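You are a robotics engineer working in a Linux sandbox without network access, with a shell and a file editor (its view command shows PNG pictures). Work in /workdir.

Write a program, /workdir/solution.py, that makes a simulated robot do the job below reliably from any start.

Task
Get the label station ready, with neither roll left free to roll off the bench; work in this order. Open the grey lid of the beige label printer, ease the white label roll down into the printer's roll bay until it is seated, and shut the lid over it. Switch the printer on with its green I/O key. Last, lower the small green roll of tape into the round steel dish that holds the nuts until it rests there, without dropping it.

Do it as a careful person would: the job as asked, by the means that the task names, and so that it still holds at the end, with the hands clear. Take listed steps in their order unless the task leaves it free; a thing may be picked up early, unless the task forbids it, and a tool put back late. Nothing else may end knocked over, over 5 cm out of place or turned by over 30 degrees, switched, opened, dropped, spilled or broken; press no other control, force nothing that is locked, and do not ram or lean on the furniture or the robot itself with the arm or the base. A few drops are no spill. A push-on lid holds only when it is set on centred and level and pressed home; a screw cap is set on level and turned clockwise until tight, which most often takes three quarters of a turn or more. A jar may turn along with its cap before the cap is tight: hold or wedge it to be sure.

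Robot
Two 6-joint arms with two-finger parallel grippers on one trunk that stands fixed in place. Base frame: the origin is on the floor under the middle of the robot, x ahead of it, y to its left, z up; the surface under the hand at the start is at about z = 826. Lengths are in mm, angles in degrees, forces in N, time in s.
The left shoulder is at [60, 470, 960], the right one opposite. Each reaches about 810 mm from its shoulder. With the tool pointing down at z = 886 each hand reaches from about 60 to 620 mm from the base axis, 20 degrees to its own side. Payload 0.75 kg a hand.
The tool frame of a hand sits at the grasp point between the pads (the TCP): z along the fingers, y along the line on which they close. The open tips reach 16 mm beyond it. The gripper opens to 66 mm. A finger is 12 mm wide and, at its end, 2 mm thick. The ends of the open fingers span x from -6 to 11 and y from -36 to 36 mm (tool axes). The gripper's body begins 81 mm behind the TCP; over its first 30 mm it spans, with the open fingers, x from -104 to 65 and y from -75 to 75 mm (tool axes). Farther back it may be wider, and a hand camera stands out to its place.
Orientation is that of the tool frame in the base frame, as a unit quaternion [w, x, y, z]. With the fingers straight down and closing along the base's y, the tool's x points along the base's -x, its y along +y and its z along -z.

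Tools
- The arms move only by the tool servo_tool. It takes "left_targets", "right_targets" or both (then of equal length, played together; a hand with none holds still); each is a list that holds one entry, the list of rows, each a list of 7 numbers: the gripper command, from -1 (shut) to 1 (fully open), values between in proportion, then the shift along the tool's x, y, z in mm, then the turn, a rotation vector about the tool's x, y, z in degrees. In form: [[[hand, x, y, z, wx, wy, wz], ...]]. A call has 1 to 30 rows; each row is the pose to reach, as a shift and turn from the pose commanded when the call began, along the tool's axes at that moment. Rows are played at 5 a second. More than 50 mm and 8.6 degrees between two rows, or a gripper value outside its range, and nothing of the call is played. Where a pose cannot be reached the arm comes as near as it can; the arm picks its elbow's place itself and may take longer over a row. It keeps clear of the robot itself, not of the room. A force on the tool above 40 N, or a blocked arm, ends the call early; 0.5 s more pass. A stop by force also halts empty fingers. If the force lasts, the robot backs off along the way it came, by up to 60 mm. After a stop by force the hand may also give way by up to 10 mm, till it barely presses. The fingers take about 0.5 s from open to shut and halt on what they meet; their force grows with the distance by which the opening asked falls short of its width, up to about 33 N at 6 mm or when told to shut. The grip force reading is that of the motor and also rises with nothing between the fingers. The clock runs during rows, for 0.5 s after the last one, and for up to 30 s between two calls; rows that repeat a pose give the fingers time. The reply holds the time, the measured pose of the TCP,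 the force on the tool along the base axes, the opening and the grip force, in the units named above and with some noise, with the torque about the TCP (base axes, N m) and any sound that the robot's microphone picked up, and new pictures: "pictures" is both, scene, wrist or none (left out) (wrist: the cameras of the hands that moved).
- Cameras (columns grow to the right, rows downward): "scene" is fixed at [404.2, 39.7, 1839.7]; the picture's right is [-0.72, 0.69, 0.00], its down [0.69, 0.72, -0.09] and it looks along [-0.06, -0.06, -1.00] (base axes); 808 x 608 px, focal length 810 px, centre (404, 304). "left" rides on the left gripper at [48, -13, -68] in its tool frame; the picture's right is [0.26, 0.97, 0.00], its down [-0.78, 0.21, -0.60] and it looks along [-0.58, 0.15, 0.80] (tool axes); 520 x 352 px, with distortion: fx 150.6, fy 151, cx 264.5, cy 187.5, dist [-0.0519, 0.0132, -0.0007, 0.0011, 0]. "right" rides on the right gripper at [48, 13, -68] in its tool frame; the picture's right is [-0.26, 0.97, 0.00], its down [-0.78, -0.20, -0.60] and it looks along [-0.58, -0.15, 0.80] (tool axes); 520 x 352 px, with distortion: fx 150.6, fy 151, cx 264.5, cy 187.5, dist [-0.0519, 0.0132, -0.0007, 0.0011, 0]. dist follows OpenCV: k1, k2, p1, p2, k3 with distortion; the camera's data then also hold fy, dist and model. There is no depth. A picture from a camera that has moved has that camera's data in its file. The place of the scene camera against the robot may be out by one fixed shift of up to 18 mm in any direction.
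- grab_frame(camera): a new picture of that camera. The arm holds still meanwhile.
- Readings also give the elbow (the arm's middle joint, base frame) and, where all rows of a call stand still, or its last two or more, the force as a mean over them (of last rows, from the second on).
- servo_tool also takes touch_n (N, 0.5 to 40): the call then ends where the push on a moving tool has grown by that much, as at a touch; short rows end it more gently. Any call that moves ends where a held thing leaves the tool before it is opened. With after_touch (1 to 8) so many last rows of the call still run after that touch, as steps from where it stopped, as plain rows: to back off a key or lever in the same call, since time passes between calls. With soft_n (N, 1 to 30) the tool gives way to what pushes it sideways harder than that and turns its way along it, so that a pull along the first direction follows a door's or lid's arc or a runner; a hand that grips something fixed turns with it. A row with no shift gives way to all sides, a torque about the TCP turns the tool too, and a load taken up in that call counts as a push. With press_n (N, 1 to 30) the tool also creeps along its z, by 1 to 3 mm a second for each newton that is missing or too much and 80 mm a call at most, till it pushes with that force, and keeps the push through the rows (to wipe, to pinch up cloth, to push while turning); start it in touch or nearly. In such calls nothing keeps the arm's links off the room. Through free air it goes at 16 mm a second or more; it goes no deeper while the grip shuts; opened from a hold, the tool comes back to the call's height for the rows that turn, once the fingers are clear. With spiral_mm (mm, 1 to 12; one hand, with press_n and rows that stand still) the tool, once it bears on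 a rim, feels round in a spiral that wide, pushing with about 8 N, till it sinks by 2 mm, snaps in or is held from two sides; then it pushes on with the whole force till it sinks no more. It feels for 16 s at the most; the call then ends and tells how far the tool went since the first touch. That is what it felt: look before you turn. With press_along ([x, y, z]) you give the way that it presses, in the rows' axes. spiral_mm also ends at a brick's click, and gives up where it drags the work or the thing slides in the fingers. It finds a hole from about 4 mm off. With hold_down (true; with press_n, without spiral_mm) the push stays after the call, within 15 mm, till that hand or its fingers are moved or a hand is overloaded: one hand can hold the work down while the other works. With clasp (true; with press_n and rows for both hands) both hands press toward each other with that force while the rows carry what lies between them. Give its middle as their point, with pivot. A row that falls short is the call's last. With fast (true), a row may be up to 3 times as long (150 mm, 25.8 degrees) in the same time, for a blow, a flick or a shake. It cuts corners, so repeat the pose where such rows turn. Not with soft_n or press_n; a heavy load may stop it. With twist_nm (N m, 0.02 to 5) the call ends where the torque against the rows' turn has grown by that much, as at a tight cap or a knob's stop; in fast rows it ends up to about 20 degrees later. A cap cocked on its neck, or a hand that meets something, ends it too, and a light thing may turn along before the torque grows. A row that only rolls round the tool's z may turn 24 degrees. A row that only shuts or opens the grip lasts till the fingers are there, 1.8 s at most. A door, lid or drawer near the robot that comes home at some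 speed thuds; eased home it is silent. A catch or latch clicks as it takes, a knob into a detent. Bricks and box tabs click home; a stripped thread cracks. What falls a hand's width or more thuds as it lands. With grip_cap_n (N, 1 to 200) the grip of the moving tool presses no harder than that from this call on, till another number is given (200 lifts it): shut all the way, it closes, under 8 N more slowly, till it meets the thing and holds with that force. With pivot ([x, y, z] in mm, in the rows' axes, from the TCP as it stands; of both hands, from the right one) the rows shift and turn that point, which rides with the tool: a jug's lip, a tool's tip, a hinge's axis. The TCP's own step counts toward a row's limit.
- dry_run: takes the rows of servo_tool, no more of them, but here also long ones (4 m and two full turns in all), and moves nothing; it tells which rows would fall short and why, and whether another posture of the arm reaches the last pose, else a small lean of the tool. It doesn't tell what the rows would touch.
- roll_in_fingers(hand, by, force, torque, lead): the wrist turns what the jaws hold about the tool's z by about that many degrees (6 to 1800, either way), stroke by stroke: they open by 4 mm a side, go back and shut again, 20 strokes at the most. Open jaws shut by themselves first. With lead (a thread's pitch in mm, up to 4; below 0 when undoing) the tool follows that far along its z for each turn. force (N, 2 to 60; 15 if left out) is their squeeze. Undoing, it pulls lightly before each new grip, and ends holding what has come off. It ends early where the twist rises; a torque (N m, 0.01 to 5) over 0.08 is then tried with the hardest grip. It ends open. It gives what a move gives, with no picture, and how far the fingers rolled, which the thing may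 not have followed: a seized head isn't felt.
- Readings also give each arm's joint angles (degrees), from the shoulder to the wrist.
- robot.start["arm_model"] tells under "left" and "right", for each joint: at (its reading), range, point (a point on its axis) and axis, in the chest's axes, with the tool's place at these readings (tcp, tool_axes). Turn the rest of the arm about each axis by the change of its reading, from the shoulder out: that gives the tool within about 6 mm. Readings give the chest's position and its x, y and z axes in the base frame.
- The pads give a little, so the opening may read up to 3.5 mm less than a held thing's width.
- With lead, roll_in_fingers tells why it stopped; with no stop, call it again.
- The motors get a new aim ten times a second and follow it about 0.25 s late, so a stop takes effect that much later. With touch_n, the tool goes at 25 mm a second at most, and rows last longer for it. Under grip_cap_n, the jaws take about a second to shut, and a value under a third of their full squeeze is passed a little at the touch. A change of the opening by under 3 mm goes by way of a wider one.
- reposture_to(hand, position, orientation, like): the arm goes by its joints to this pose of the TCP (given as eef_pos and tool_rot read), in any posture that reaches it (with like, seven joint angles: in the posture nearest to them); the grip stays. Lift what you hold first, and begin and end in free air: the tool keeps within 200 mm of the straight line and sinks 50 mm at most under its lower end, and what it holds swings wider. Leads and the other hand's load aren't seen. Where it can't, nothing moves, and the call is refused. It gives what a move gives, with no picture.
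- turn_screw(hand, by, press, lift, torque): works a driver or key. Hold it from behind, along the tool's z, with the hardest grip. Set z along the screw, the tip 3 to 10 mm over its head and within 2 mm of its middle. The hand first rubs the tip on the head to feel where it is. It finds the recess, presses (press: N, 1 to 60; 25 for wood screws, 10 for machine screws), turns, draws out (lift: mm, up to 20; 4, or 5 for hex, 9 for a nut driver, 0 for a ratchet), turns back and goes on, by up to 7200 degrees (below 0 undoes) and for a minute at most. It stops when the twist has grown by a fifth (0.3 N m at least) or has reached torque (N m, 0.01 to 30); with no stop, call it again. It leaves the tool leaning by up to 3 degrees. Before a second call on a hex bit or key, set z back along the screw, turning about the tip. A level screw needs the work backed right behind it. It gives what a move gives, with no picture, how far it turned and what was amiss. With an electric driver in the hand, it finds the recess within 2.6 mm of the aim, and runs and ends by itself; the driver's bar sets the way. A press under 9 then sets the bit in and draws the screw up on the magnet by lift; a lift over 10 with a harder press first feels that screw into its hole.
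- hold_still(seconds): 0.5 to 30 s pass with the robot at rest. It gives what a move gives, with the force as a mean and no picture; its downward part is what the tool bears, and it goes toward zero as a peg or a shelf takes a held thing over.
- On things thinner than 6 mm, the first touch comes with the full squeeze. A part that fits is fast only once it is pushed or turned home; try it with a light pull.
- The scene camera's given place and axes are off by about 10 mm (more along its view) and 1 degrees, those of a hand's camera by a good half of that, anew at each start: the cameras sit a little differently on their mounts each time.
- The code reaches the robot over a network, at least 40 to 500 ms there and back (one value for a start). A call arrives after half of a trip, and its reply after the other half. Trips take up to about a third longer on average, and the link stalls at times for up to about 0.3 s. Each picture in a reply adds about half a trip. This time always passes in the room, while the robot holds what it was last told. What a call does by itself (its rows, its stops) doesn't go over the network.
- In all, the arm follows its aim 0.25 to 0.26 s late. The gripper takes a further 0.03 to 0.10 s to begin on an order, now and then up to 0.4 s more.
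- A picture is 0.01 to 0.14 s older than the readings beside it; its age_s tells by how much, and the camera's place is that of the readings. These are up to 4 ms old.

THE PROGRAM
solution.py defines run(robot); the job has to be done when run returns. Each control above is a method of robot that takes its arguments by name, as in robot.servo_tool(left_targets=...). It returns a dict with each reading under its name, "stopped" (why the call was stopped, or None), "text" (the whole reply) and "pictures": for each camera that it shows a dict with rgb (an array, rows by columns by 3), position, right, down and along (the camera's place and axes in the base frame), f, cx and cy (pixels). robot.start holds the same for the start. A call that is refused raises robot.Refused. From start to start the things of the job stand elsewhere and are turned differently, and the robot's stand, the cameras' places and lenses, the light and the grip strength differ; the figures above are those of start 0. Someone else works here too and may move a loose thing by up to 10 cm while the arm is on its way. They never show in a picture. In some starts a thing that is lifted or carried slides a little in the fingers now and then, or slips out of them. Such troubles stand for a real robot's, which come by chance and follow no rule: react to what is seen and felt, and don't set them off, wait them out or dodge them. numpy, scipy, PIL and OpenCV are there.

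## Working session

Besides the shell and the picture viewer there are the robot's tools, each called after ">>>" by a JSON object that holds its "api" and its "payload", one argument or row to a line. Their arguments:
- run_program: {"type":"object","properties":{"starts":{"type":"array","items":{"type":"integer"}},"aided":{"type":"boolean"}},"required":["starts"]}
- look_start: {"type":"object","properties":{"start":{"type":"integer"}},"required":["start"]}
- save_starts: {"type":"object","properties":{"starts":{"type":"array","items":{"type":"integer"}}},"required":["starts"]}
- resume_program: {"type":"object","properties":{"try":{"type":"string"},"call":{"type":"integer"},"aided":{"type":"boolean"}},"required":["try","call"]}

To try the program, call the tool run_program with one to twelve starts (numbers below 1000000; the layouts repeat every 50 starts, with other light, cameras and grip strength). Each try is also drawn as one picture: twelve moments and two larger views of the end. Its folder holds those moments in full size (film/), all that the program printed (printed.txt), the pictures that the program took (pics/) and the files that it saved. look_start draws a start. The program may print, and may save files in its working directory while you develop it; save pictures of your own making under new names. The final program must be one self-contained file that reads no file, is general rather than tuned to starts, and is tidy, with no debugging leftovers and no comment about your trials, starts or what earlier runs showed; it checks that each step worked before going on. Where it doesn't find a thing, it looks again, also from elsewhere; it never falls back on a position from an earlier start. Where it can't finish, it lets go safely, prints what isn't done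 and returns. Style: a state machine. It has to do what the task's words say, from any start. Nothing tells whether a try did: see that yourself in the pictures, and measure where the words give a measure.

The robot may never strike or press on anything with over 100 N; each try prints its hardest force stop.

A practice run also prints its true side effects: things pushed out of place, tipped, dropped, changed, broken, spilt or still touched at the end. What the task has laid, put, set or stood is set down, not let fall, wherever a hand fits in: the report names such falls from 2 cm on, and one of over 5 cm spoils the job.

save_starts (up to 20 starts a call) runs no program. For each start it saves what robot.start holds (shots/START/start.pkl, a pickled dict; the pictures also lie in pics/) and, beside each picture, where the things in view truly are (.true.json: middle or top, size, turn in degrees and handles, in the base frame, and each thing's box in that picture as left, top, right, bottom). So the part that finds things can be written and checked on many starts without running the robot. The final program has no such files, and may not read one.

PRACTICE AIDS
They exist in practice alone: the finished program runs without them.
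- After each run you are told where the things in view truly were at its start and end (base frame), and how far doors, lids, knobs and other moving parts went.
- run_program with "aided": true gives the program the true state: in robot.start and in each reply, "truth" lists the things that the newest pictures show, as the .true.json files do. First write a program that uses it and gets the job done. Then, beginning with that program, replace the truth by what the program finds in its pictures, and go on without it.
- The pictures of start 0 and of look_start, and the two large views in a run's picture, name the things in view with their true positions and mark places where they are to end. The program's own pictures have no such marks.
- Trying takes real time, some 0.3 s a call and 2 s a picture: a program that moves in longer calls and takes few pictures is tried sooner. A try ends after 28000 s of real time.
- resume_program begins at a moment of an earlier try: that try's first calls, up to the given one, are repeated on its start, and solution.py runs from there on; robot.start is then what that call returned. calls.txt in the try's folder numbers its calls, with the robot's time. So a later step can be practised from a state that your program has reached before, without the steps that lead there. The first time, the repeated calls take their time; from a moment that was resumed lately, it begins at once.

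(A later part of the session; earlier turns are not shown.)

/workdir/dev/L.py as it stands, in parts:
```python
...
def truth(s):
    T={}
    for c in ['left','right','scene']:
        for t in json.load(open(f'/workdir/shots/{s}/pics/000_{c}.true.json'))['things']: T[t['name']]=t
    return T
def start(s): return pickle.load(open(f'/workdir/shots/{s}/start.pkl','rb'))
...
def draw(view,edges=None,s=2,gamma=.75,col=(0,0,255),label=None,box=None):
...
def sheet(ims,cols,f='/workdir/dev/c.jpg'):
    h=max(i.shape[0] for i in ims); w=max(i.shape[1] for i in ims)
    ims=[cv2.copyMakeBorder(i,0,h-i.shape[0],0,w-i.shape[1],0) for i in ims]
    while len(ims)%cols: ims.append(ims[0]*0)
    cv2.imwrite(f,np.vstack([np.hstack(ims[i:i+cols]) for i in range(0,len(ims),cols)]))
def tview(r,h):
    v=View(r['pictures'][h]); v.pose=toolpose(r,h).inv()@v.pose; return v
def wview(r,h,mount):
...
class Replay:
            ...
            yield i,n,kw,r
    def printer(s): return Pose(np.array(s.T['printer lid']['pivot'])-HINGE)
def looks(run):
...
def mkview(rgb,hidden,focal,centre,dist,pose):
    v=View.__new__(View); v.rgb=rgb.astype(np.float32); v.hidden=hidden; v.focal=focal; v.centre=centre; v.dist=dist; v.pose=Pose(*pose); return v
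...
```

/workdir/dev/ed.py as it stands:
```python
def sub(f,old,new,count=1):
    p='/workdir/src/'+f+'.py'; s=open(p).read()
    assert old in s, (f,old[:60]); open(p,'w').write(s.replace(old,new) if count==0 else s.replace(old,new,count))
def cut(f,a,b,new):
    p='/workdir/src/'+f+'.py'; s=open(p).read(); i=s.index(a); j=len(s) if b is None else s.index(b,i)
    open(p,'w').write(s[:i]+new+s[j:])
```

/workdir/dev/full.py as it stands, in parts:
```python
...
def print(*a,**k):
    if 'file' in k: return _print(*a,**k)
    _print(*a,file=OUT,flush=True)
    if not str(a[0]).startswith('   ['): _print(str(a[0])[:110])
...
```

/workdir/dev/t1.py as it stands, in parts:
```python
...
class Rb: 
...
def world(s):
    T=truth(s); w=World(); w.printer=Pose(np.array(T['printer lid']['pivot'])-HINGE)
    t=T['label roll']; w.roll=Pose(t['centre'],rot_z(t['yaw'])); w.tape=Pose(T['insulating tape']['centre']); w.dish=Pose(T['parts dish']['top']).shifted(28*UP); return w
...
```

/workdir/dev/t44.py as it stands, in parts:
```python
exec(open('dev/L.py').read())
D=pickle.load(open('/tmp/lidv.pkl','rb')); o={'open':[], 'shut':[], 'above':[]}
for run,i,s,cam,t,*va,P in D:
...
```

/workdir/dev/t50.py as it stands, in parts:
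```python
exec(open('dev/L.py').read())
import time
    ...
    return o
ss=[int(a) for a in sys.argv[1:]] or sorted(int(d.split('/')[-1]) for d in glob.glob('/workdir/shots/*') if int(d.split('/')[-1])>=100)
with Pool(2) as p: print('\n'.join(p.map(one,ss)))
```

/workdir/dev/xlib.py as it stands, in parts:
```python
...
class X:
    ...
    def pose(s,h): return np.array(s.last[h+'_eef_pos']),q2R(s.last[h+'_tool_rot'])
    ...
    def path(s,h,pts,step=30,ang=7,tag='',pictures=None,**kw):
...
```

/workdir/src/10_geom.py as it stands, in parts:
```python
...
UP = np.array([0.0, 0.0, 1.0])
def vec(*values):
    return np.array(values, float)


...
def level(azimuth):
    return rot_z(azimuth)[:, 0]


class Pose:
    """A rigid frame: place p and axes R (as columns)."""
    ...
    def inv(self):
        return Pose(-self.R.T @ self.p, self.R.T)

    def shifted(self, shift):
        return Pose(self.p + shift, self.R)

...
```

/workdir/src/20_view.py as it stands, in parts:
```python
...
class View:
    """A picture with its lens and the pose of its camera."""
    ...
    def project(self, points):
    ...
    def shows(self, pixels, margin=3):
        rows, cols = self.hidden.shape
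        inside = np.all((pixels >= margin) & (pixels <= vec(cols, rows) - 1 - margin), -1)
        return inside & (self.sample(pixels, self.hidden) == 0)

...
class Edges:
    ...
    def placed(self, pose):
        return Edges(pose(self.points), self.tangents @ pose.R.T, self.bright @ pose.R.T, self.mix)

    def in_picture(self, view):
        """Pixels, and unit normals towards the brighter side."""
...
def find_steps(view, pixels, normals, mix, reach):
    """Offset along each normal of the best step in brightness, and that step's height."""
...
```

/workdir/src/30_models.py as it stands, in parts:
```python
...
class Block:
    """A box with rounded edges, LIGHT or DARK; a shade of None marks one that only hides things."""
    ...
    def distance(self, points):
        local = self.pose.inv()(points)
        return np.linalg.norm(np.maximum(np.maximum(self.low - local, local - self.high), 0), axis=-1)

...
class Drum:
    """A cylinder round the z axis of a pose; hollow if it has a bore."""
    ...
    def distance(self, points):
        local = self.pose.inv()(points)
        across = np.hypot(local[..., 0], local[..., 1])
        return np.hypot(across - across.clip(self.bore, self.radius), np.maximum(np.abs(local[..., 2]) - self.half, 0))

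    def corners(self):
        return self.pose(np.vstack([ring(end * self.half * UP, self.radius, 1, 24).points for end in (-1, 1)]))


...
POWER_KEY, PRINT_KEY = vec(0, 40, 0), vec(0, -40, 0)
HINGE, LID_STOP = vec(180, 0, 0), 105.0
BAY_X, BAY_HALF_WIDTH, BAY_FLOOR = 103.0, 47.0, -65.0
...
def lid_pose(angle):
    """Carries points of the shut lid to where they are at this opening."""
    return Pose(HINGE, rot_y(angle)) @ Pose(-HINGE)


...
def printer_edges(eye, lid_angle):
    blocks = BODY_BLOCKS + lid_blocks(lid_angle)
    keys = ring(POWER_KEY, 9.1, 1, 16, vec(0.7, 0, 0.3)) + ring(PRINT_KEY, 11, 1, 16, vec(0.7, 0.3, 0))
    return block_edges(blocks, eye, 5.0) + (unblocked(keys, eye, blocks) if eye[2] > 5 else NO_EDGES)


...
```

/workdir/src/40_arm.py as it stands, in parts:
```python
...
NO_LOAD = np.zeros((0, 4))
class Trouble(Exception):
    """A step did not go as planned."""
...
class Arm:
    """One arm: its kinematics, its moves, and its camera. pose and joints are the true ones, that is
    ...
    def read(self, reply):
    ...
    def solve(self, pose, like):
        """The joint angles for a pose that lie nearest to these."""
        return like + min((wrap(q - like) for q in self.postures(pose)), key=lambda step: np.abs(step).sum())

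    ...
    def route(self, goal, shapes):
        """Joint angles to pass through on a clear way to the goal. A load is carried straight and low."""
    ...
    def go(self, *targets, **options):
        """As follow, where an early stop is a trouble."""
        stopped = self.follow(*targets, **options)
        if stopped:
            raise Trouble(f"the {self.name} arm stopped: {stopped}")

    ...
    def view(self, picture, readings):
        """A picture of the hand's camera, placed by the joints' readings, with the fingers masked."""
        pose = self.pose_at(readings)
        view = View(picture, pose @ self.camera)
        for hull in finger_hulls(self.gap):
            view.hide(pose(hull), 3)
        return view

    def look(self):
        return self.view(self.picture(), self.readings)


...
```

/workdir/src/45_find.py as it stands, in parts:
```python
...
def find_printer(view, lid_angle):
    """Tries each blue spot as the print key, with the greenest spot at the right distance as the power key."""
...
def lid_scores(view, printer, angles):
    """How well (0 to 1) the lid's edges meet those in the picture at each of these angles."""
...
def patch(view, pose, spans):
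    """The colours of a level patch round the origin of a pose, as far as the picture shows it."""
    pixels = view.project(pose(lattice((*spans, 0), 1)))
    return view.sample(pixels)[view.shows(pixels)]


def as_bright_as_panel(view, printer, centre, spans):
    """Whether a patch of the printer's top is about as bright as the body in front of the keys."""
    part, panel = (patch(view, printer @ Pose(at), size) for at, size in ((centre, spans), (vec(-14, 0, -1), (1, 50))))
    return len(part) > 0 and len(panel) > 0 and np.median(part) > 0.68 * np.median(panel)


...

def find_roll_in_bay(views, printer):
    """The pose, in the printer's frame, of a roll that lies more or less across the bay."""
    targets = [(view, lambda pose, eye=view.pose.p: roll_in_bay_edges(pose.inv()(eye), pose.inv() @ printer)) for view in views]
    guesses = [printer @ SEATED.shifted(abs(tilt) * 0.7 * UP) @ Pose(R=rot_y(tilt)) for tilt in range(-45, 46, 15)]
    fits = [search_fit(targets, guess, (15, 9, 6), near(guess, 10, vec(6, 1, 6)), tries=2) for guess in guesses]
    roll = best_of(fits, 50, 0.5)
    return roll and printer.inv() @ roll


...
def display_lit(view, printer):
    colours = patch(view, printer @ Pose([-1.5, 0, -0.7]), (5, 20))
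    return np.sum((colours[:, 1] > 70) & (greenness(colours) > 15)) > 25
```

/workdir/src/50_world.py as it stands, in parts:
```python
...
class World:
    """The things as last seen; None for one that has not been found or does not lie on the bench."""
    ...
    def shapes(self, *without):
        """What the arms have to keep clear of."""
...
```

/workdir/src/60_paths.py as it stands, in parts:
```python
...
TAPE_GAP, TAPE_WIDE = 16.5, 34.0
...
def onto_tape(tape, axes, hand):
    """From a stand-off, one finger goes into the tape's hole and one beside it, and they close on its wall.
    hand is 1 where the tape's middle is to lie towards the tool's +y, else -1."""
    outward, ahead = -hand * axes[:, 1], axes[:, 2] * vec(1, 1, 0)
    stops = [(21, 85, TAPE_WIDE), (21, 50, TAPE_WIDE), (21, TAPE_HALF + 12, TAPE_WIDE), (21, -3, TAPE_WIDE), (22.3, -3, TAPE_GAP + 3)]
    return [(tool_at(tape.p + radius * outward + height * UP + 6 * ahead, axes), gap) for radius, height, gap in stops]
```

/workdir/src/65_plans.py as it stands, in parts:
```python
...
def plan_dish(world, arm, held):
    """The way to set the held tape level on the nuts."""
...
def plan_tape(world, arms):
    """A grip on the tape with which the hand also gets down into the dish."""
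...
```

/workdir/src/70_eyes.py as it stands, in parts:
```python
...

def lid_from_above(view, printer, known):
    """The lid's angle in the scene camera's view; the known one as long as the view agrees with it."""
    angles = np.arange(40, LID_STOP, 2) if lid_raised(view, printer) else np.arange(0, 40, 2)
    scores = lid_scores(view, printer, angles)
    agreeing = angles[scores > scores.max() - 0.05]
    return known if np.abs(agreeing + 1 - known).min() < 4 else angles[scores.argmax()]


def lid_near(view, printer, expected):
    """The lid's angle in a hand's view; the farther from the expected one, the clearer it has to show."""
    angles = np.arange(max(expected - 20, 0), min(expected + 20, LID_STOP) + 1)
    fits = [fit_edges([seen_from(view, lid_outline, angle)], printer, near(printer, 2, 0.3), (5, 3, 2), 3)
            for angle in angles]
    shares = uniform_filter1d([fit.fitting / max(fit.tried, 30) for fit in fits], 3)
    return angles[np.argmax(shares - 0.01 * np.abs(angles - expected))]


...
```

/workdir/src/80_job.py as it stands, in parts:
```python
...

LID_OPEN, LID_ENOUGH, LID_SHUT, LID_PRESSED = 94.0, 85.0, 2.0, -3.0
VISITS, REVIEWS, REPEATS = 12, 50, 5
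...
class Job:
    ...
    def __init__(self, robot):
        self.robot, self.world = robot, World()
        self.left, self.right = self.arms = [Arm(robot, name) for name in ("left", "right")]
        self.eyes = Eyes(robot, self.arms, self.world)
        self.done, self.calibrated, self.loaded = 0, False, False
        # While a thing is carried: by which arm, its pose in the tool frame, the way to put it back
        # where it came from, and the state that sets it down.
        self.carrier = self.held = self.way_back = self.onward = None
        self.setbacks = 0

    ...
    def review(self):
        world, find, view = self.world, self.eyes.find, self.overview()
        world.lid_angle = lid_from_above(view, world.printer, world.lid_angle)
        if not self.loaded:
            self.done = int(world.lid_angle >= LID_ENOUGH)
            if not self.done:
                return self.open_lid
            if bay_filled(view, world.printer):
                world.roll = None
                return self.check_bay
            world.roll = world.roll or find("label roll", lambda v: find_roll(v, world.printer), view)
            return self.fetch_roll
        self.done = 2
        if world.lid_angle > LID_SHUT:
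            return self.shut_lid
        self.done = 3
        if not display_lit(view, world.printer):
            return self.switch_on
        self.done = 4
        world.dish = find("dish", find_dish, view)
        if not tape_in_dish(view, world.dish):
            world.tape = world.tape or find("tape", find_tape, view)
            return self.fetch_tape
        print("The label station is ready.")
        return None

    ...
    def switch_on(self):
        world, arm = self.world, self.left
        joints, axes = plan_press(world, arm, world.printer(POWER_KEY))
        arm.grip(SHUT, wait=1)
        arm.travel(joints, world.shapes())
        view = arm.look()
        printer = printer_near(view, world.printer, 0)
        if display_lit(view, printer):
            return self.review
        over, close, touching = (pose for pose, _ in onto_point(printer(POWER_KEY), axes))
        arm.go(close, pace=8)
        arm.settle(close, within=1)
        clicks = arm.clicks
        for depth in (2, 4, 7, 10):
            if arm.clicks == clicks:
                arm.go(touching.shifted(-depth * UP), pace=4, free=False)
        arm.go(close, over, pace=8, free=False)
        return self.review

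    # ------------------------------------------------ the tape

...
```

View /workdir/dev/c.jpg

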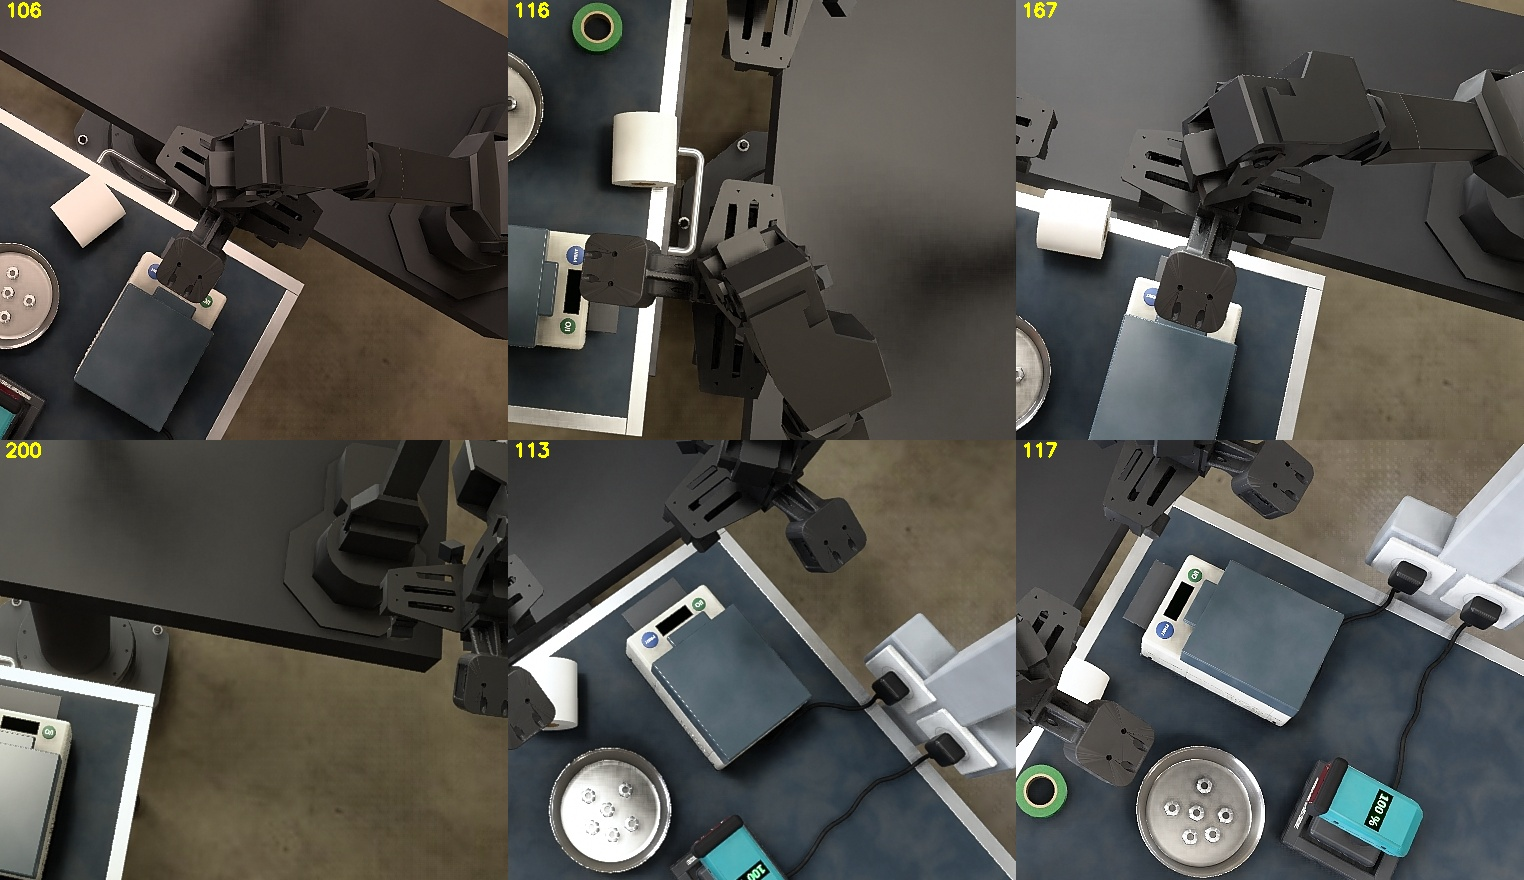

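```bash
cd /workdir; cat > dev/t51.py <<'E'
exec(open('dev/L.py').read())
import os
from multiprocessing import Pool
cv2.setNumThreads(1)
def ratio(view, printer, centre, spans):
    part, panel = (patch(view, printer @ Pose(at), size) for at, size in ((centre, spans), (vec(-14, 0, -1), (1, 50))))
    return round(float(np.median(part)/np.median(panel)),2)
def mk(s):
    T=truth(s); v=View(start(s)['pictures']['scene']); TP=Pose(np.array(T['printer lid']['pivot'])-HINGE)
    P=find_printer(v,0)
    if P is None: return None
    v.pose=TP@P.inv()@v.pose
    return (s,0,'start','scene',0,v.rgb.astype(np.uint8),v.hidden,v.focal,v.centre,v.dist,(v.pose.p,v.pose.R),(TP.p,TP.R))
if not os.path.exists('/tmp/shutv.pkl'):
    ss=sorted(int(d.split('/')[-1]) for d in glob.glob('/workdir/shots/*'))
    with Pool(2) as p: pickle.dump([x for x in p.map(mk,ss) if x],open('/tmp/shutv.pkl','wb'))
D=[d for d in pickle.load(open('/tmp/lidv.pkl','rb')) if d[3]=='scene']+pickle.load(open('/tmp/shutv.pkl','rb'))
def edge_share(view,printer,edges):
    pixels, normals = edges.placed(printer).in_picture(view)
    seen = view.shows(pixels)
    offset, height = find_steps(view, pixels, normals, edges.mix, 2)
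    return np.sum(seen * np.exp(-offset ** 2 / 2) * height / (height + 8)) / max(seen.sum(), 30)
BAY=Block((36,160),(-50,50),(-70,1))
R={0:[],1:[]}
for run,i,s,cam,t,*va,P in D:
    v=mkview(*va); P=Pose(*P); e=printer_edges(P.inv()(v.pose.p),90); e=e[BAY.distance(e.points)==0]
    R[int(t>20)].append((round(float(edge_share(v,P,e)),2),len(e),min(ratio(v,P,vec(100,y,-1),(35,2)) for y in (-54,54)),run,i,round(t)))
print(len(R[0]),sorted(R[0])[::-1][:10]); print(len(R[1]),sorted(R[1])[:14]); print(sorted(r[2] for r in R[1])[:10])
E
time python dev/t51.py
```

```text
78 [(0.26, 83, 0.38, 100, 0, 0), (0.25, 80, 0.37, 13, 0, 0), (0.25, 60, 0.29, 203, 0, 0), (0.22, 76, 0.32, 4, 0, 0), (0.21, 89, 0.41, 216, 0, 0), (0.2, 83, 0.41, 109, 0, 0), (0.2, 79, 0.35, 204, 0, 0), (0.2, 60, 0.32, 166, 0, 0), (0.19, 87, 0.32, 218, 0, 0), (0.19, 87, 0.28, 208, 0, 0)]
106 [(0.27, 60, 0.95, '019_start2', 83, 102), (0.29, 60, 0.89, '019_start2', 127, 102), (0.29, 60, 0.89, '019_start2', 130, 102), (0.29, 60, 0.89, '019_start2', 139, 102), (0.29, 60, 0.89, '019_start2', 142, 102), (0.29, 60, 0.89, '019_start2', 145, 102), (0.29, 60, 0.89, '019_start2', 148, 102), (0.29, 60, 0.89, '019_start2', 151, 102), (0.3, 60, 0.89, '019_start2', 121, 102), (0.3, 60, 0.89, '019_start2', 124, 102), (0.3, 60, 0.89, '019_start2', 133, 102), (0.3, 60, 0.89, '019_start2', 136, 102), (0.36, 90, 0.89, '019_start14', 162, 91), (0.37, 85, 0.88, '021_start65', 100, 94)]
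[0.83, 0.83, 0.84, 0.85, 0.86, 0.86, 0.86, 0.86, 0.86, 0.86]
real	1m17.602s
user	2m23.897s
sys	0m2.228s
```

```bash
cd /workdir; cat >> dev/t51.py <<'E'
print('---')
R={0:[],1:[]}
for run,i,s,cam,t,*va,P in D:
    v=mkview(*va); P=Pose(*P)
    walls=[np.median(patch(v,P@Pose([100,y,-1]),(35,2))) for y in (-54,54)]
    mid=np.percentile(patch(v,P@Pose([100,0,-1]),(58,44)).mean(-1),5)
    R[int(t>20)].append((round(float(mid/min(walls)),2),run,i,round(t)))
print(sorted(R[0])[:10]); print(sorted(R[1])[::-1][:20])
ims=[]
for key in (sorted(R[0])[:4]+[(0,200,0)]+sorted(R[1])[::-1][:21:5]):
    d=[d for d in D if d[0]==key[1] and d[1]==key[2]][0]; v=mkview(*d[5:-1]); c=v.project(Pose(*d[-1])([90,0,0])).astype(int)
    ims.append(draw(v,None,1.5,1,label=key,box=(c[0]-100,c[1]-100,c[0]+100,c[1]+100)))
sheet(ims,5)
E
python dev/t51.py | sed -n '/---/,$p'
```

```text
---
[(0.77, 14, 0, 0), (0.87, 162, 0, 0), (0.91, 200, 0, 0), (0.92, 107, 0, 0), (0.93, 103, 0, 0), (0.93, 212, 0, 0), (0.94, 13, 0, 0), (0.94, 114, 0, 0), (0.94, 117, 0, 0), (0.94, 119, 0, 0)]
[(0.21, '018_start4', 87, 93), (0.17, '019_start13', 88, 92), (0.14, '021_start56', 90, 93), (0.13, '020_start14', 113, 92), (0.12, '019_start14', 162, 91), (0.11, '022_start9', 90, 92), (0.11, '022_start9', 55, 92), (0.11, '019_start9', 64, 91), (0.11, '019_start9', 42, 91), (0.11, '019_start13', 48, 92), (0.1, '020_start16', 107, 92), (0.1, '020_start16', 75, 92), (0.1, '020_start16', 48, 92), (0.1, '018_start4', 47, 92), (0.08, '022_start9', 122, 92), (0.08, '019_start9', 97, 91), (0.07, '022_start62', 108, 92), (0.07, '022_start62', 78, 92), (0.07, '022_start62', 56, 92), (0.07, '021_start62', 55, 92)]
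```

View /workdir/dev/c.jpg

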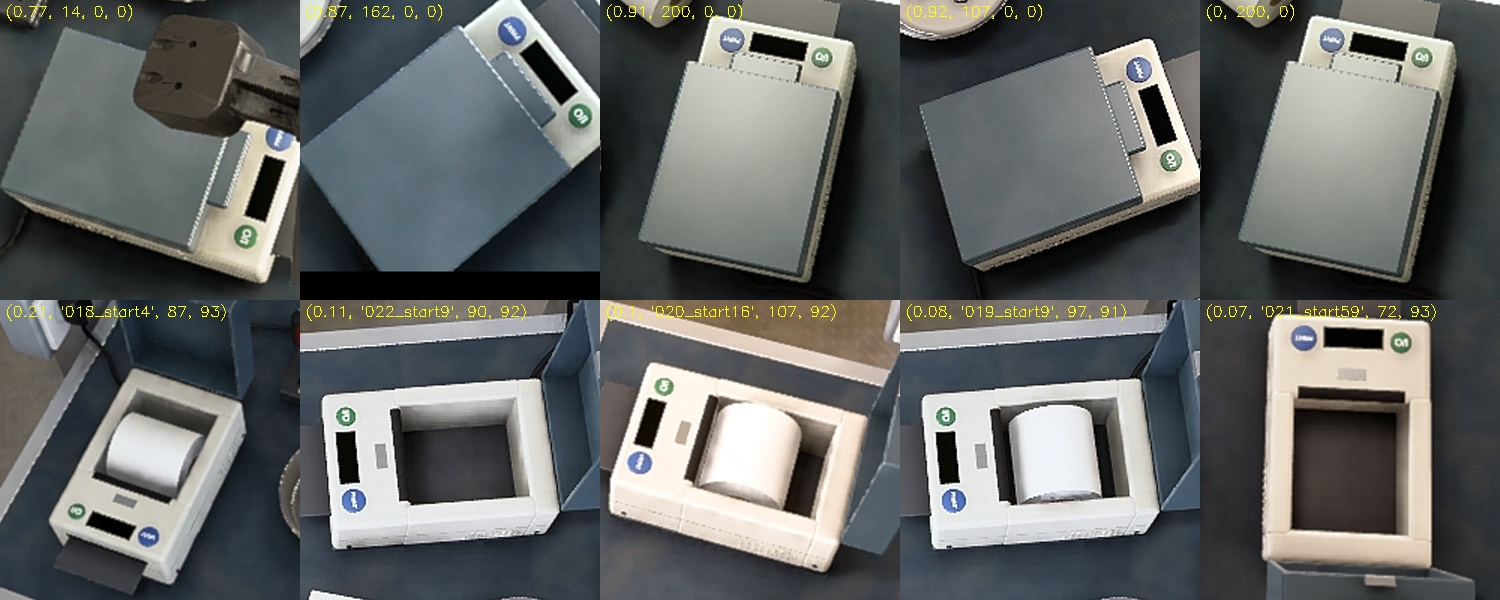

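```bash
cd /workdir; python - <<'E'
exec(open('dev/L.py').read())
ss=sorted(int(d.split('/')[-1]) for d in glob.glob('/workdir/shots/*'))
M={}; C=[]
for s in ss:
    T=truth(s); v=View(start(s)['pictures']['scene']); TP=Pose(np.array(T['printer lid']['pivot'])-HINGE)
    C.append(np.r_[v.pose.p-TP.p,v.focal[0]])
    things={'keys':TP([[0,50,0],[0,-50,0]]),'body':TP([[180,65,0],[180,-65,0]]),'open lid':(TP@lid_pose(92))([[32,64,41],[32,-64,41]]),'dish':Drum(TP@Pose([135,-205,-35]),75,1).corners(),
      'roll':Drum(Pose(T['label roll']['centre']),45,38).corners(),'tape':Drum(Pose(T['insulating tape']['centre']),31,9).corners()}
    for k,p in things.items():
        px=v.project(p); M.setdefault(k,[]).append((int(min(px.min(),(vec(808,608)-px).min())),s))
for k in M: print(k,sorted(M[k])[:8])
C=np.array(C); print(C.min(0),C.max(0))
E
```

```text
keys [(104, 162), (126, 107), (140, 116), (150, 157), (155, 217), (158, 13), (160, 164), (162, 14)]
body [(-12, 162), (13, 164), (18, 167), (37, 163), (40, 114), (48, 12), (49, 105), (51, 200)]
open lid [(-54, 162), (-38, 167), (-33, 164), (-18, 114), (-11, 163), (-4, 115), (-1, 12), (1, 206)]
dish [(26, 105), (33, 210), (39, 159), (40, 11), (40, 152), (40, 211), (41, 101), (41, 110)]
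roll [(120, 7), (137, 219), (141, 214), (150, 104), (150, 201), (154, 4), (159, 213), (160, 111)]
tape [(53, 213), (62, 218), (63, 118), (63, 165), (64, 9), (67, 8), (68, 10), (68, 160)]
[-374.3 -601.6  889.9  612.5] [ 331.7  373.9 1328.4  835.2]
```

```bash
cd /workdir; cat > dev/t52.py <<'E'
exec(open('dev/L.py').read())
D=[d for d in pickle.load(open('/tmp/lidv.pkl','rb')) if d[3]=='scene']+pickle.load(open('/tmp/shutv.pkl','rb'))
for c,sp,pc in ((100,58,5),(104,54,5),(104,54,2),(102,56,3)):
  R={0:[],1:[]}
  for run,i,s,cam,t,*va,P in D:
    v=mkview(*va); P=Pose(*P)
    walls=[np.median(patch(v,P@Pose([100,y,-1]),(35,2))) for y in (-54,54)]
    mid=np.percentile(patch(v,P@Pose([c,0,-1]),(sp,44)).mean(-1),pc)
    R[int(t>20)].append(round(float(mid/min(walls)),2))
  print(c,sp,pc,sorted(R[0])[:6],sorted(R[1])[::-1][:8])
out={0:[],1:[]}
for run,i,s,cam,t,*va,P in D:
    v=mkview(*va); P=Pose(*P); A=np.arange(0,105,2); sc=lid_scores(v,P,A)
    if t<20: out[0].append((round(sc[A<=8].max()-sc[(A>8)&(A<=72)].max(),2),run,int(A[sc.argmax()])))
    else:
        k=A>=40; out[1].append((round(sc[abs(A-t)<=8].max()-sc[k&(abs(A-t)>8)].max(),2),run,round(t),int(A[k][sc[k].argmax()])))
print(sorted(out[0])[:12]); print(sorted(out[1],key=lambda r:r[0])[:24])
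E
python dev/t52.py | sed 's/np.float64//g'
```

```text
100 58 5 [0.77, 0.87, 0.91, 0.92, 0.93, 0.93] [0.21, 0.17, 0.14, 0.13, 0.12, 0.11, 0.11, 0.11]
104 54 5 [0.81, 0.89, 0.91, 0.92, 0.94, 0.94] [0.27, 0.25, 0.19, 0.13, 0.12, 0.12, 0.12, 0.12]
104 54 2 [0.7, 0.87, 0.88, 0.9, 0.91, 0.92] [0.25, 0.23, 0.1, 0.09, 0.09, 0.09, 0.08, 0.08]
102 56 3 [0.71, 0.87, 0.89, 0.91, 0.92, 0.92] [0.23, 0.19, 0.11, 0.11, 0.1, 0.1, 0.09, 0.09]
[((0.05), 210, 4), ((0.11), 7, 0), ((0.11), 168, 0), ((0.12), 103, 0), ((0.15), 14, 0), ((0.17), 116, 0), ((0.17), 163, 0), ((0.18), 100, 0), ((0.2), 105, 2), ((0.2), 161, 0), ((0.2), 207, 0), ((0.2), 215, 0)]
[((-0.01), '019_start2', 92, 84), ((-0.01), '022_start62', 92, 104), ((-0.01), '022_start62', 92, 104), ((-0.01), '022_start9', 92, 74), ((-0.0), '018_start2', 92, 84), ((-0.0), '018_start8', 92, 80), ((0.0), '019_start15', 92, 88), ((-0.0), '020_start2', 93, 84), ((-0.0), '020_start2', 93, 84), ((-0.0), '020_start2', 93, 84), ((-0.0), '021_start62', 92, 102), ((-0.0), '021_start62', 92, 104), ((-0.0), '022_start62', 92, 104), ((-0.0), '022_start9', 92, 74), ((0.01), '018_start8', 92, 90), ((0.01), '019_start15', 92, 88), ((0.01), '022_start9', 92, 90), ((0.02), '019_start2', 102, 98), ((0.02), '019_start2', 102, 100), ((0.02), '019_start2', 102, 100), ((0.02), '019_start2', 102, 100), ((0.02), '019_start2', 102, 100), ((0.02), '019_start2', 102, 100), ((0.02), '019_start2', 102, 100)]
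```

```bash
cd /workdir; python - <<'E'
exec(open('dev/ed.py').read())
cut('45_find','def as_bright_as_panel','def find_roll_in_bay','''def brightness(view, printer, centre, spans, percentile=50):
    """How bright a patch of the printer's top is."""
    colours = patch(view, printer @ Pose(centre), spans)
    if not len(colours):
        raise Trouble("the printer is partly out of sight")
    return np.percentile(colours.mean(-1), percentile)


def lid_raised(view, printer):
    """Whether the bay shows, with dark spots between light walls; a lowered lid is of one even shade."""
    walls = min(brightness(view, printer, (100, y, -1), (35, 2)) for y in (-54, 54))
    return brightness(view, printer, (104, 0, -1), (54, 44), percentile=4) < 0.5 * walls


def bay_filled(view, printer):
    """Whether the middle of the bay is about as bright as the body in front of the keys."""
    return brightness(view, printer, (BAY_X, 0, 5), (15, 20)) > 0.68 * brightness(view, printer, (-14, 0, -1), (1, 50))


''')
cut('70_eyes','def lid_from_above','def lid_near','''def lid_from_above(view, printer, known):
    """The lid's angle in the scene camera's view. That is coarse, so the known angle stands as long as
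    the view roughly agrees with it, and the view alone never tells that the lid is latched."""
    angles = np.arange(40, LID_STOP, 2) if lid_raised(view, printer) else np.arange(0, 72, 2)
    scores = lid_scores(view, printer, angles)
    agreeing = angles[scores > scores.max() - 0.05]
    return known if np.abs(agreeing - known).min() <= 8 else max(angles[scores.argmax()], LID_SHUT + 1)


''')
sub('30_models','HINGE, LID_STOP = vec(180, 0, 0), 105.0','HINGE, LID_SHUT, LID_STOP = vec(180, 0, 0), 3.0, 105.0')
sub('80_job','LID_OPEN, LID_ENOUGH, LID_SHUT, LID_PRESSED = 94.0, 85.0, 2.0, -3.0','LID_OPEN, LID_ENOUGH, LID_PRESSED = 94.0, 85.0, -3.0')
sub('80_job','self.done, self.calibrated, self.loaded = 0, False, False','self.done, self.calibrated, self.loaded, self.powered = 0, False, False, False')
sub('80_job','if not display_lit(view, world.printer):\n            return self.switch_on','if not (self.powered or display_lit(view, world.printer)):\n            return self.switch_on')
sub('80_job','''        if display_lit(view, printer):
            return self.review
''','''        self.powered = display_lit(view, printer)
        if self.powered:
            return self.review
''')
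sub('80_job','''        arm.go(close, over, pace=8, free=False)
        return self.review
''','''        arm.go(close, over, pace=8, free=False)
        self.powered = display_lit(arm.look(), printer)
        return self.review
''')
E
cat dev/full.py; cat dev/mk.sh; cat dev/t1.py; cat dev/t25.py
```

```text
# full run with diagnostics (truth only for logging)
OUT=open('diag.txt','w')
def say(*a): print(*a,file=OUT,flush=True)
_print=print
def print(*a,**k):
    if 'file' in k: return _print(*a,**k)
    _print(*a,file=OUT,flush=True)
    if not str(a[0]).startswith('   ['): _print(str(a[0])[:110])
def tr(name):
    t=T.get(name); return None if t is None else np.array(t['centre'])
def status():
    if not T: return ''
    o=f"lid {lid()}"
    if 'label roll' in T: o+=' '+rel_roll()
    if 'insulating tape' in T: t=T['insulating tape']; o+=f" tape {t['centre']} {t['tilt']}"
    return o
SEQ=[]
def wrap_state(n):
    f=getattr(Job,n)
    def g(self):
        say(f'== {n} [{len(LOG)-1}] t{self.robot.t:.0f}',status()); SEQ.append(n); return f(self)
    g.__name__=n; setattr(Job,n,g)
for n in 'find_station review open_lid shut_lid fetch_roll shove_roll lay_roll seat_roll check_bay press_roll switch_on fetch_tape set_tape recover put_back give_up'.split(): wrap_state(n)
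_best_of=best_of; LAST=[None]
def best_of(fits,p,sh):
    f=max(fits,key=lambda x:x.fitting/max(x.tried,p)); LAST[0]=f; return _best_of(fits,p,sh)
def fs(): f=LAST[0]; return f'{f.fitting}/{f.tried}'
def wrapf(n,after):
    f=globals()[n]
    def g(*a,**k):
        r=f(*a,**k)
        try: after(r,*a,**k)
        except Exception as e: say('diag error',n,repr(e))
        return r
    globals()[n]=g
def rerr(p): return '' if p is None or 'label roll' not in T else roll_err(p)
def terr(p): return '' if p is None or 'insulating tape' not in T else p.p-tr('insulating tape')
wrapf('roll_near',lambda r,v,k:(say('  roll_near',fs(),r and k.step_to(r),'err',rerr(r)),snap('roll',v,(LAST[0].pose,roll_edges))))
wrapf('tape_near',lambda r,v,k:(say('  tape_near',fs(),r and k.step_to(r),'err',terr(r)),snap('tape',v,(LAST[0].pose,tape_edges))))
wrapf('held_near',lambda r,a,v,h,m,*x:(say('  held',fs(),'change',h.step_to(r),'err',rerr(a.pose@r) if m is roll_edges else terr(a.pose@r),'gap',a.gap),snap('held',v,(a.pose@r,m))))
wrapf('find_roll',lambda r,v,p:say('  find_roll',fs(),r and r.p,rerr(r)))
wrapf('find_tape',lambda r,v:say('  find_tape',fs(),r and r.p,terr(r)))
wrapf('find_dish',lambda r,v:say('  find_dish',fs(),r and r.p))
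wrapf('lid_near',lambda r,v,p,e:say('  lid near',r,'expected',e,'true',lid() if T else ''))
wrapf('lid_from_above',lambda r,v,p,e:say('  lid above',r,'known',e,'true',lid() if T else ''))
wrapf('printer_near',lambda r,v,k,l:say('  printer_near',k.step_to(r),'err',true_printer().step_to(r) if T else ''))
wrapf('find_roll_in_bay',lambda r,v,p:(say('  in bay',fs(),r and r.p,r and r.R[:,0]*57.3,status()),[snap(f'bay{i}',x,(LAST[0].pose,roll_edges)) for i,x in enumerate(v)]))
wrapf('display_lit',lambda r,v,p:say('  lit',r,int(np.sum(((c:=patch(v,p@Pose([-1.5,0,-.7]),(5,20)))[:,1]>70)&(greenness(c)>15)))))
wrapf('as_bright_as_panel',lambda r,v,p,c,sp:say('  bright',c,round(float(np.median(patch(v,p@Pose(c),sp))/np.median(patch(v,p@Pose([-14,0,-1]),(1,50)))),2)))
wrapf('tape_in_dish',lambda r,v,d:say('  tape in dish',r))
wrapf('plan_pinch',lambda r,w,a,p:p is w.roll and say('  pinch',r[1][0].name,'az',round(heading(r[1][1].R[:,0])),'dip',r[1][2],r[0]))
wrapf('plan_shove',lambda r,w,a:say('  shove',r[1][0].name,r[1][1][:,2],r[1][2:],r[0]))
_work=Arm.work
def work(self,path,pace):
    _work(self,path,pace); say(f'  work [{len(LOG)-1}] miss',path[-1][0].step_to(self.pose),'gap',self.gap,status())
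Arm.work=work
def run(robot):
    robot=Spy(robot); t=time.process_time()
    try: Job(robot).run()
    finally:
        say('END',status()); save(); _print(' '.join(s for s in SEQ if s!='review'),f'cpu {time.process_time()-t:.0f}')
#!/bin/sh
cd /workdir; cat src/[0-8]*.py dev/H.py dev/S.py "$@" > solution.py; python3 -c "import solution"
exec(open('dev/L.py').read())
import time
class Rb: 
    def __init__(s,k): s.start=start(k)
def world(s):
    T=truth(s); w=World(); w.printer=Pose(np.array(T['printer lid']['pivot'])-HINGE)
    t=T['label roll']; w.roll=Pose(t['centre'],rot_z(t['yaw'])); w.tape=Pose(T['insulating tape']['centre']); w.dish=Pose(T['parts dish']['top']).shifted(28*UP); return w
if __name__=='__main__':
  for s in (0,1,2,6,9,11,12,17):
    rb=Rb(s); L,R=Arm(rb,'left'),Arm(rb,'right'); w=world(s)
    for a in (L,R):
        t=time.time(); a.readings=a.home; out=[]
        for q,_ in zip(vantage_points(a,w.printer([10,0,0]),w.shapes()),range(4)):
            out.append(len(a.route(q,w.shapes()))); a.readings=q
        print(s,a.name,out,round(time.time()-t,1),end=' | ')
    print(w.printer.p)
    for b in (-20,-10,0,10,20,30):
        path=[round_tab(w.printer,0,b,60)]+[round_tab(w.printer,t,b) for t in range(0,97,6)]+[round_tab(w.printer,96,b,60)]
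        m=[L.margin(path,q,w.shapes('lid','printer')) for q in L.postures(path[0][0])]
        print('   ',b,np.round(m),end='')
    print()
exec(open('dev/t1.py').read().split("if __name__")[0])
Arm.calibrate=lambda s,p:True
L,R=Arm(Rb(0),'left'),Arm(Rb(0),'right')
from multiprocessing import Pool
def rand_world(k,far=True):
    g=np.random.default_rng(k); w=World(); w.lid_angle=92
    w.printer=Pose([g.choice([305,355,405]),g.choice([45,95,145]),903]); w.dish=Pose(w.printer([135,-205,-35]))
    while True:
        w.tape=Pose(w.printer([g.uniform(-70,180),g.uniform(-380,-275),-67.5]))
        w.roll=None
        if min(s.distance(w.tape.p) for s in w.shapes('tape','bench'))>40: break
    while True:
        p=w.printer([g.uniform(-72,0),g.uniform(-285,-120),-39])
        if far: p=p+level(g.uniform(0,360))*g.uniform(40,100)
        w.roll=Pose(p,rot_z(g.uniform(-180,180)))
        c=Drum(w.roll@LYING,38,40).corners(); c=np.vstack([c,(c[:24]+c[24:])/2])
        if w.printer.inv()(p)[0]>-80 and min(s.distance(c).min() for s in w.shapes('roll','bench'))>8: return w
def f(k):
    w=rand_world(k,k%2); L.readings=L.home; R.readings=R.home; t=time.process_time()
    o=f"{k} P{w.printer.p[:2]} roll {w.printer.inv()(w.roll.p)[:2].round()} {heading(w.roll.R[:,0]):.0f} tape {w.printer.inv()(w.tape.p)[:2].round()}"
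    try: q,(a,way,dip)=plan_pinch(w,(L,R),w.roll)
    except Trouble:
        try: q,(a,ax,az,d)=plan_shove(w,(L,R)); return 'shove',o+f' {a.name} {az:.0f} {d}',time.process_time()-t
        except Trouble: return 'none',o,time.process_time()-t
    if a is L: return f'left {dip}',o,0
    R.readings=R.solve(closing_on_wall(R,way,dip)[-1][0].shifted(25*UP),q); w.roll=None
    try: plan_handover(w,R,pinched_roll(R),L)
    except Trouble: return 'no handover',o,time.process_time()-t
    return f'right {dip}',o,time.process_time()-t
if __name__=='__main__':
    res=Pool(2).map(f,range(int(sys.argv[1])))
    for par in (0,1): print(sorted(Counter(r[0] for r in res[par::2]).items()))
    print('max cpu',max(r[2] for r in res))
    for r in res:
        if r[0].startswith(('no','shove')): print(r[:2])
```

```bash
cd /workdir; sed -i "/as_bright_as_panel/d" dev/full.py; python - <<'E'
exec(open('dev/L.py').read())
for s in range(20):
    T=truth(s); P=Pose(np.array(T['printer lid']['pivot'])-HINGE)
    print(s,P.p[:2],P.inv()(T['insulating tape']['centre'])[:2],P.inv()(T['label roll']['centre'])[:2],T['label roll']['yaw'])
E
cat > dev/t53.py <<'E'
exec(open('dev/t1.py').read().split("if __name__")[0])
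L,R=Arm(Rb(0),'left'),Arm(Rb(0),'right')
from multiprocessing import Pool
def rand_world(k,far=True):
    g=np.random.default_rng(k); w=World(); w.lid_angle=0
    w.printer=Pose([g.choice([305,355,405]),g.choice([45,95,145]),903]); w.dish=Pose(w.printer([135,-205,-35]))
    while True:
        p=w.printer([g.uniform(-70,180),g.uniform(-380,-275),-67.5])
        if far: p=p+level(g.uniform(0,360))*g.uniform(40,100)
        if w.printer.inv()(p)[0]>-85 and min(s.distance(p) for s in w.shapes('tape','bench'))>36: w.tape=Pose(p); return w
def f(k):
    w=rand_world(k,k%2); L.readings=L.home; R.readings=R.home; t=time.process_time()
    o=f"{k} P{w.printer.p[:2]} tape {w.printer.inv()(w.tape.p)[:2].round()}"
    try: q,(a,axes,hand)=plan_tape(w,(L,R))
    except Trouble: return 'none',o,time.process_time()-t
    try: a.opening=a.gap=TAPE_WIDE; a.route(q,w.shapes())
    except Trouble: return 'no route',o,0
    end=onto_tape(w.tape,axes,hand)[-1][0]; held=end.inv()@w.tape
    a.readings=a.solve(end.shifted(25*UP),q); w.tape=None; a.load=np.array([[*held.p,45]]); a.gap=TAPE_GAP
    try: q,yaw=plan_dish(w,a,held); r=a.route(q,w.shapes())
    except Trouble as e: return 'no dish',o+str(e),time.process_time()-t
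    finally: a.load=NO_LOAD; a.gap=66
    return f'{a.name} {np.degrees(np.arcsin(-axes[2,2])):.0f}',o,time.process_time()-t
res=Pool(2).map(f,range(int(sys.argv[1])))
for par in (0,1): print(sorted(Counter(r[0] for r in res[par::2]).items()))
print('max cpu',max(r[2] for r in res))
for r in res:
    if r[0].startswith('no'): print(r[:2])
E
time python dev/t53.py 300
```

```text
0 [405.  45.] [ -41. -346.] [ -60. -141.] -116.0
1 [305. 145.] [  -7. -312.] [ -68. -216.] -94.0
2 [355.  95.] [   7. -364.] [ -25. -125.] 100.0
3 [355.  95.] [  86. -343.] [ -60. -188.] -61.0
4 [305. 145.] [ -64. -335.] [ -46. -227.] -16.0
5 [355.  95.] [ -59. -320.] [ -53. -156.] 110.0
6 [355. 145.] [  92. -358.] [ -29. -167.] -21.0
7 [405.  45.] [ 118. -337.] [  -8. -279.] -24.0
8 [355. 145.] [ 176. -372.] [ -70. -249.] 87.0
9 [355.  45.] [ -27. -352.] [  -1. -197.] 15.0
10 [405.  95.] [ -44. -355.] [ -55. -155.] -14.0
11 [405.  95.] [ -43. -324.] [ -14. -171.] 13.0
12 [405. 145.] [ 127. -337.] [ -62. -229.] 120.0
13 [305. 145.] [  15. -350.] [ -29. -183.] -36.0
14 [355.  95.] [  64. -355.] [ -51. -264.] 43.0
15 [355.  45.] [ 144. -365.] [  -2. -177.] -167.0
16 [405. 145.] [   8. -325.] [ -66. -174.] 95.0
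17 [305.  95.] [ -44. -274.] [ -69. -160.] -85.0
18 [355.  45.] [ 172. -367.] [ -70. -207.] -177.0
19 [405.  95.] [  40. -377.] [ -52. -262.] -69.0
[('right 60', 25), ('right 65', 2), ('right 70', 41), ('right 75', 13), ('right 80', 28), ('right 85', 41)]
[('right 60', 19), ('right 65', 1), ('right 70', 38), ('right 75', 16), ('right 80', 42), ('right 85', 34)]
max cpu 1.359891000999994
real	2m2.446s
user	4m1.341s
sys	0m0.080s
```

```bash
cd /workdir; cat > dev/lint.py <<'E'
import ast,glob,re,collections
src=''.join(open(f).read() for f in sorted(glob.glob('/workdir/src/*.py'))); tree=ast.parse(src)
for f in sorted(glob.glob('/workdir/src/*.py')):
    for i,l in enumerate(open(f),1):
        if len(l.rstrip('\n'))>120: print(f[13:],i,len(l)-1,l.strip()[:200])
loads=collections.Counter(n.id for n in ast.walk(tree) if isinstance(n,ast.Name) and isinstance(n.ctx,ast.Load))
attrs=collections.Counter(n.attr for n in ast.walk(tree) if isinstance(n,ast.Attribute) and isinstance(n.ctx,ast.Load))
top=[]
for n in tree.body:
    if isinstance(n,(ast.FunctionDef,ast.ClassDef)): top.append(n.name)
    elif isinstance(n,ast.Assign): top+=[x.id for t in n.targets for x in ast.walk(t) if isinstance(x,ast.Name)]
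    elif isinstance(n,(ast.Import,ast.ImportFrom)): top+=[a.asname or a.name for a in n.names]
print('unused top',[t for t in top if not loads[t]], 'twice',[t for t,c in collections.Counter(top).items() if c>1])
print('unused methods',[m.name for c in tree.body if isinstance(c,ast.ClassDef) for m in c.body if isinstance(m,ast.FunctionDef) and not attrs[m.name] and not m.name.startswith('__')])
print('unused attrs',{n.attr for n in ast.walk(tree) if isinstance(n,ast.Attribute) and isinstance(n.ctx,ast.Store) and not attrs[n.attr]})
for fn in ast.walk(tree):
    if isinstance(fn,ast.FunctionDef):
        st={n.id for n in ast.walk(fn) if isinstance(n,ast.Name) and isinstance(n.ctx,ast.Store)}|{a.arg for a in fn.args.args+fn.args.kwonlyargs}
        ld={n.id for n in ast.walk(fn) if isinstance(n,ast.Name) and isinstance(n.ctx,ast.Load)}
        u=st-ld-{'_','self'}; sh=st&set(top)
        if u or sh: print(fn.name,'unused',u or '','shadows',sh or '')
import builtins
allst={n.id for n in ast.walk(tree) if isinstance(n,ast.Name) and isinstance(n.ctx,ast.Store)}|{n.arg for n in ast.walk(tree) if isinstance(n,ast.arg)}|set(top)|set(dir(builtins))|{n.name for n in ast.walk(tree) if isinstance(n,(ast.FunctionDef,ast.ExceptHandler))}
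print('undefined',set(loads)-allst)
print('blank runs',[src[:m.start()].count('\n') for m in re.finditer(r'\n{4,}',src)])
E
python dev/lint.py
```

```text
30_models.py 238 122 return best_of([fit_edges(targets[1:], pose, near(Pose(), 6, 0.5), (6, 4, 3, 2, 2), 3) for pose in starts], 100, 0.62)
40_arm.py 246 127 path = path[int(np.argmin([np.linalg.norm(self.pose.step_to(pose)) + abs(gap - self.gap) for pose, gap in path])):]
45_find.py 41 124 blue, green = (blurred(tint, 5) - blurred(tint, 14) for tint in (colours[..., 2] - colours[..., 0], greenness(colours)))
45_find.py 70 123 white = blurred(cv2.erode(top_view(view, z).min(-1), disc), 6) * (WORK_AREA.distance(printer.inv()(MAP + z * UP)) == 0)
45_find.py 133 128 targets = [(view, lambda pose, eye=view.pose.p: roll_in_bay_edges(pose.inv()(eye), pose.inv() @ printer)) for view in views]
50_world.py 22 122 "printer": [Block((-20, 180), (-65, 65), (-77, 0), pose=at), Block((-56, 0), (-45, 45), (-77, -23), pose=at)],
60_paths.py 13 123 for azimuth in (10, 45, 80) for dip in (35, 55, 75) for roll in (-90, -30, 30, 90) for distance in (170, 210)]
60_paths.py 18 122 unlike = [min(np.abs(q - other).clip(0, 100).sum() for other in taken) if taken else -np.abs(q - arm.joints).sum()
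60_paths.py 80 122 stops = [(-22, 110), (-22, 70), (-22, 20), (-22, -18), (distance - 7, -18), (distance - 22, -18), (distance - 22, 70)]
60_paths.py 145 134 stops = [(21, 85, TAPE_WIDE), (21, 50, TAPE_WIDE), (21, TAPE_HALF + 12, TAPE_WIDE), (21, -3, TAPE_WIDE), (22.3, -3, TAPE_GAP + 3)]
65_plans.py 130 131 plans += [(cost + abs(heading(axes[:, 2]) - 40 * arm.side) / 30, arm, onto_tape(world.tape, axes, hand), (arm, axes, hand))
70_eyes.py 118 121 roll = on_bench(roll or best_of(fit_roll(view, known.p, heading(known.R[:, 0]) + vec(0, 45, 90, 135), 24), 25, 0.55))
70_eyes.py 138 123 fits = [search_fit([seen_from(view, model, *args)], guess, (9, 9, 9), near(guess, 6, 8), tries=3) for guess in guesses]
80_job.py 226 123 views[-1].pose = world.printer @ printer_near(views[-1], world.printer, world.lid_angle).inv() @ views[-1].pose
unused top ['BAY_HALF_WIDTH', 'run'] twice []
unused methods ['on_level']
unused attrs set()
turn unused  shadows {'rotvec'}
dish_edges unused {'eye'} shadows 
letting_down unused  shadows {'upright'}
undefined set()
blank runs [295, 881]
```

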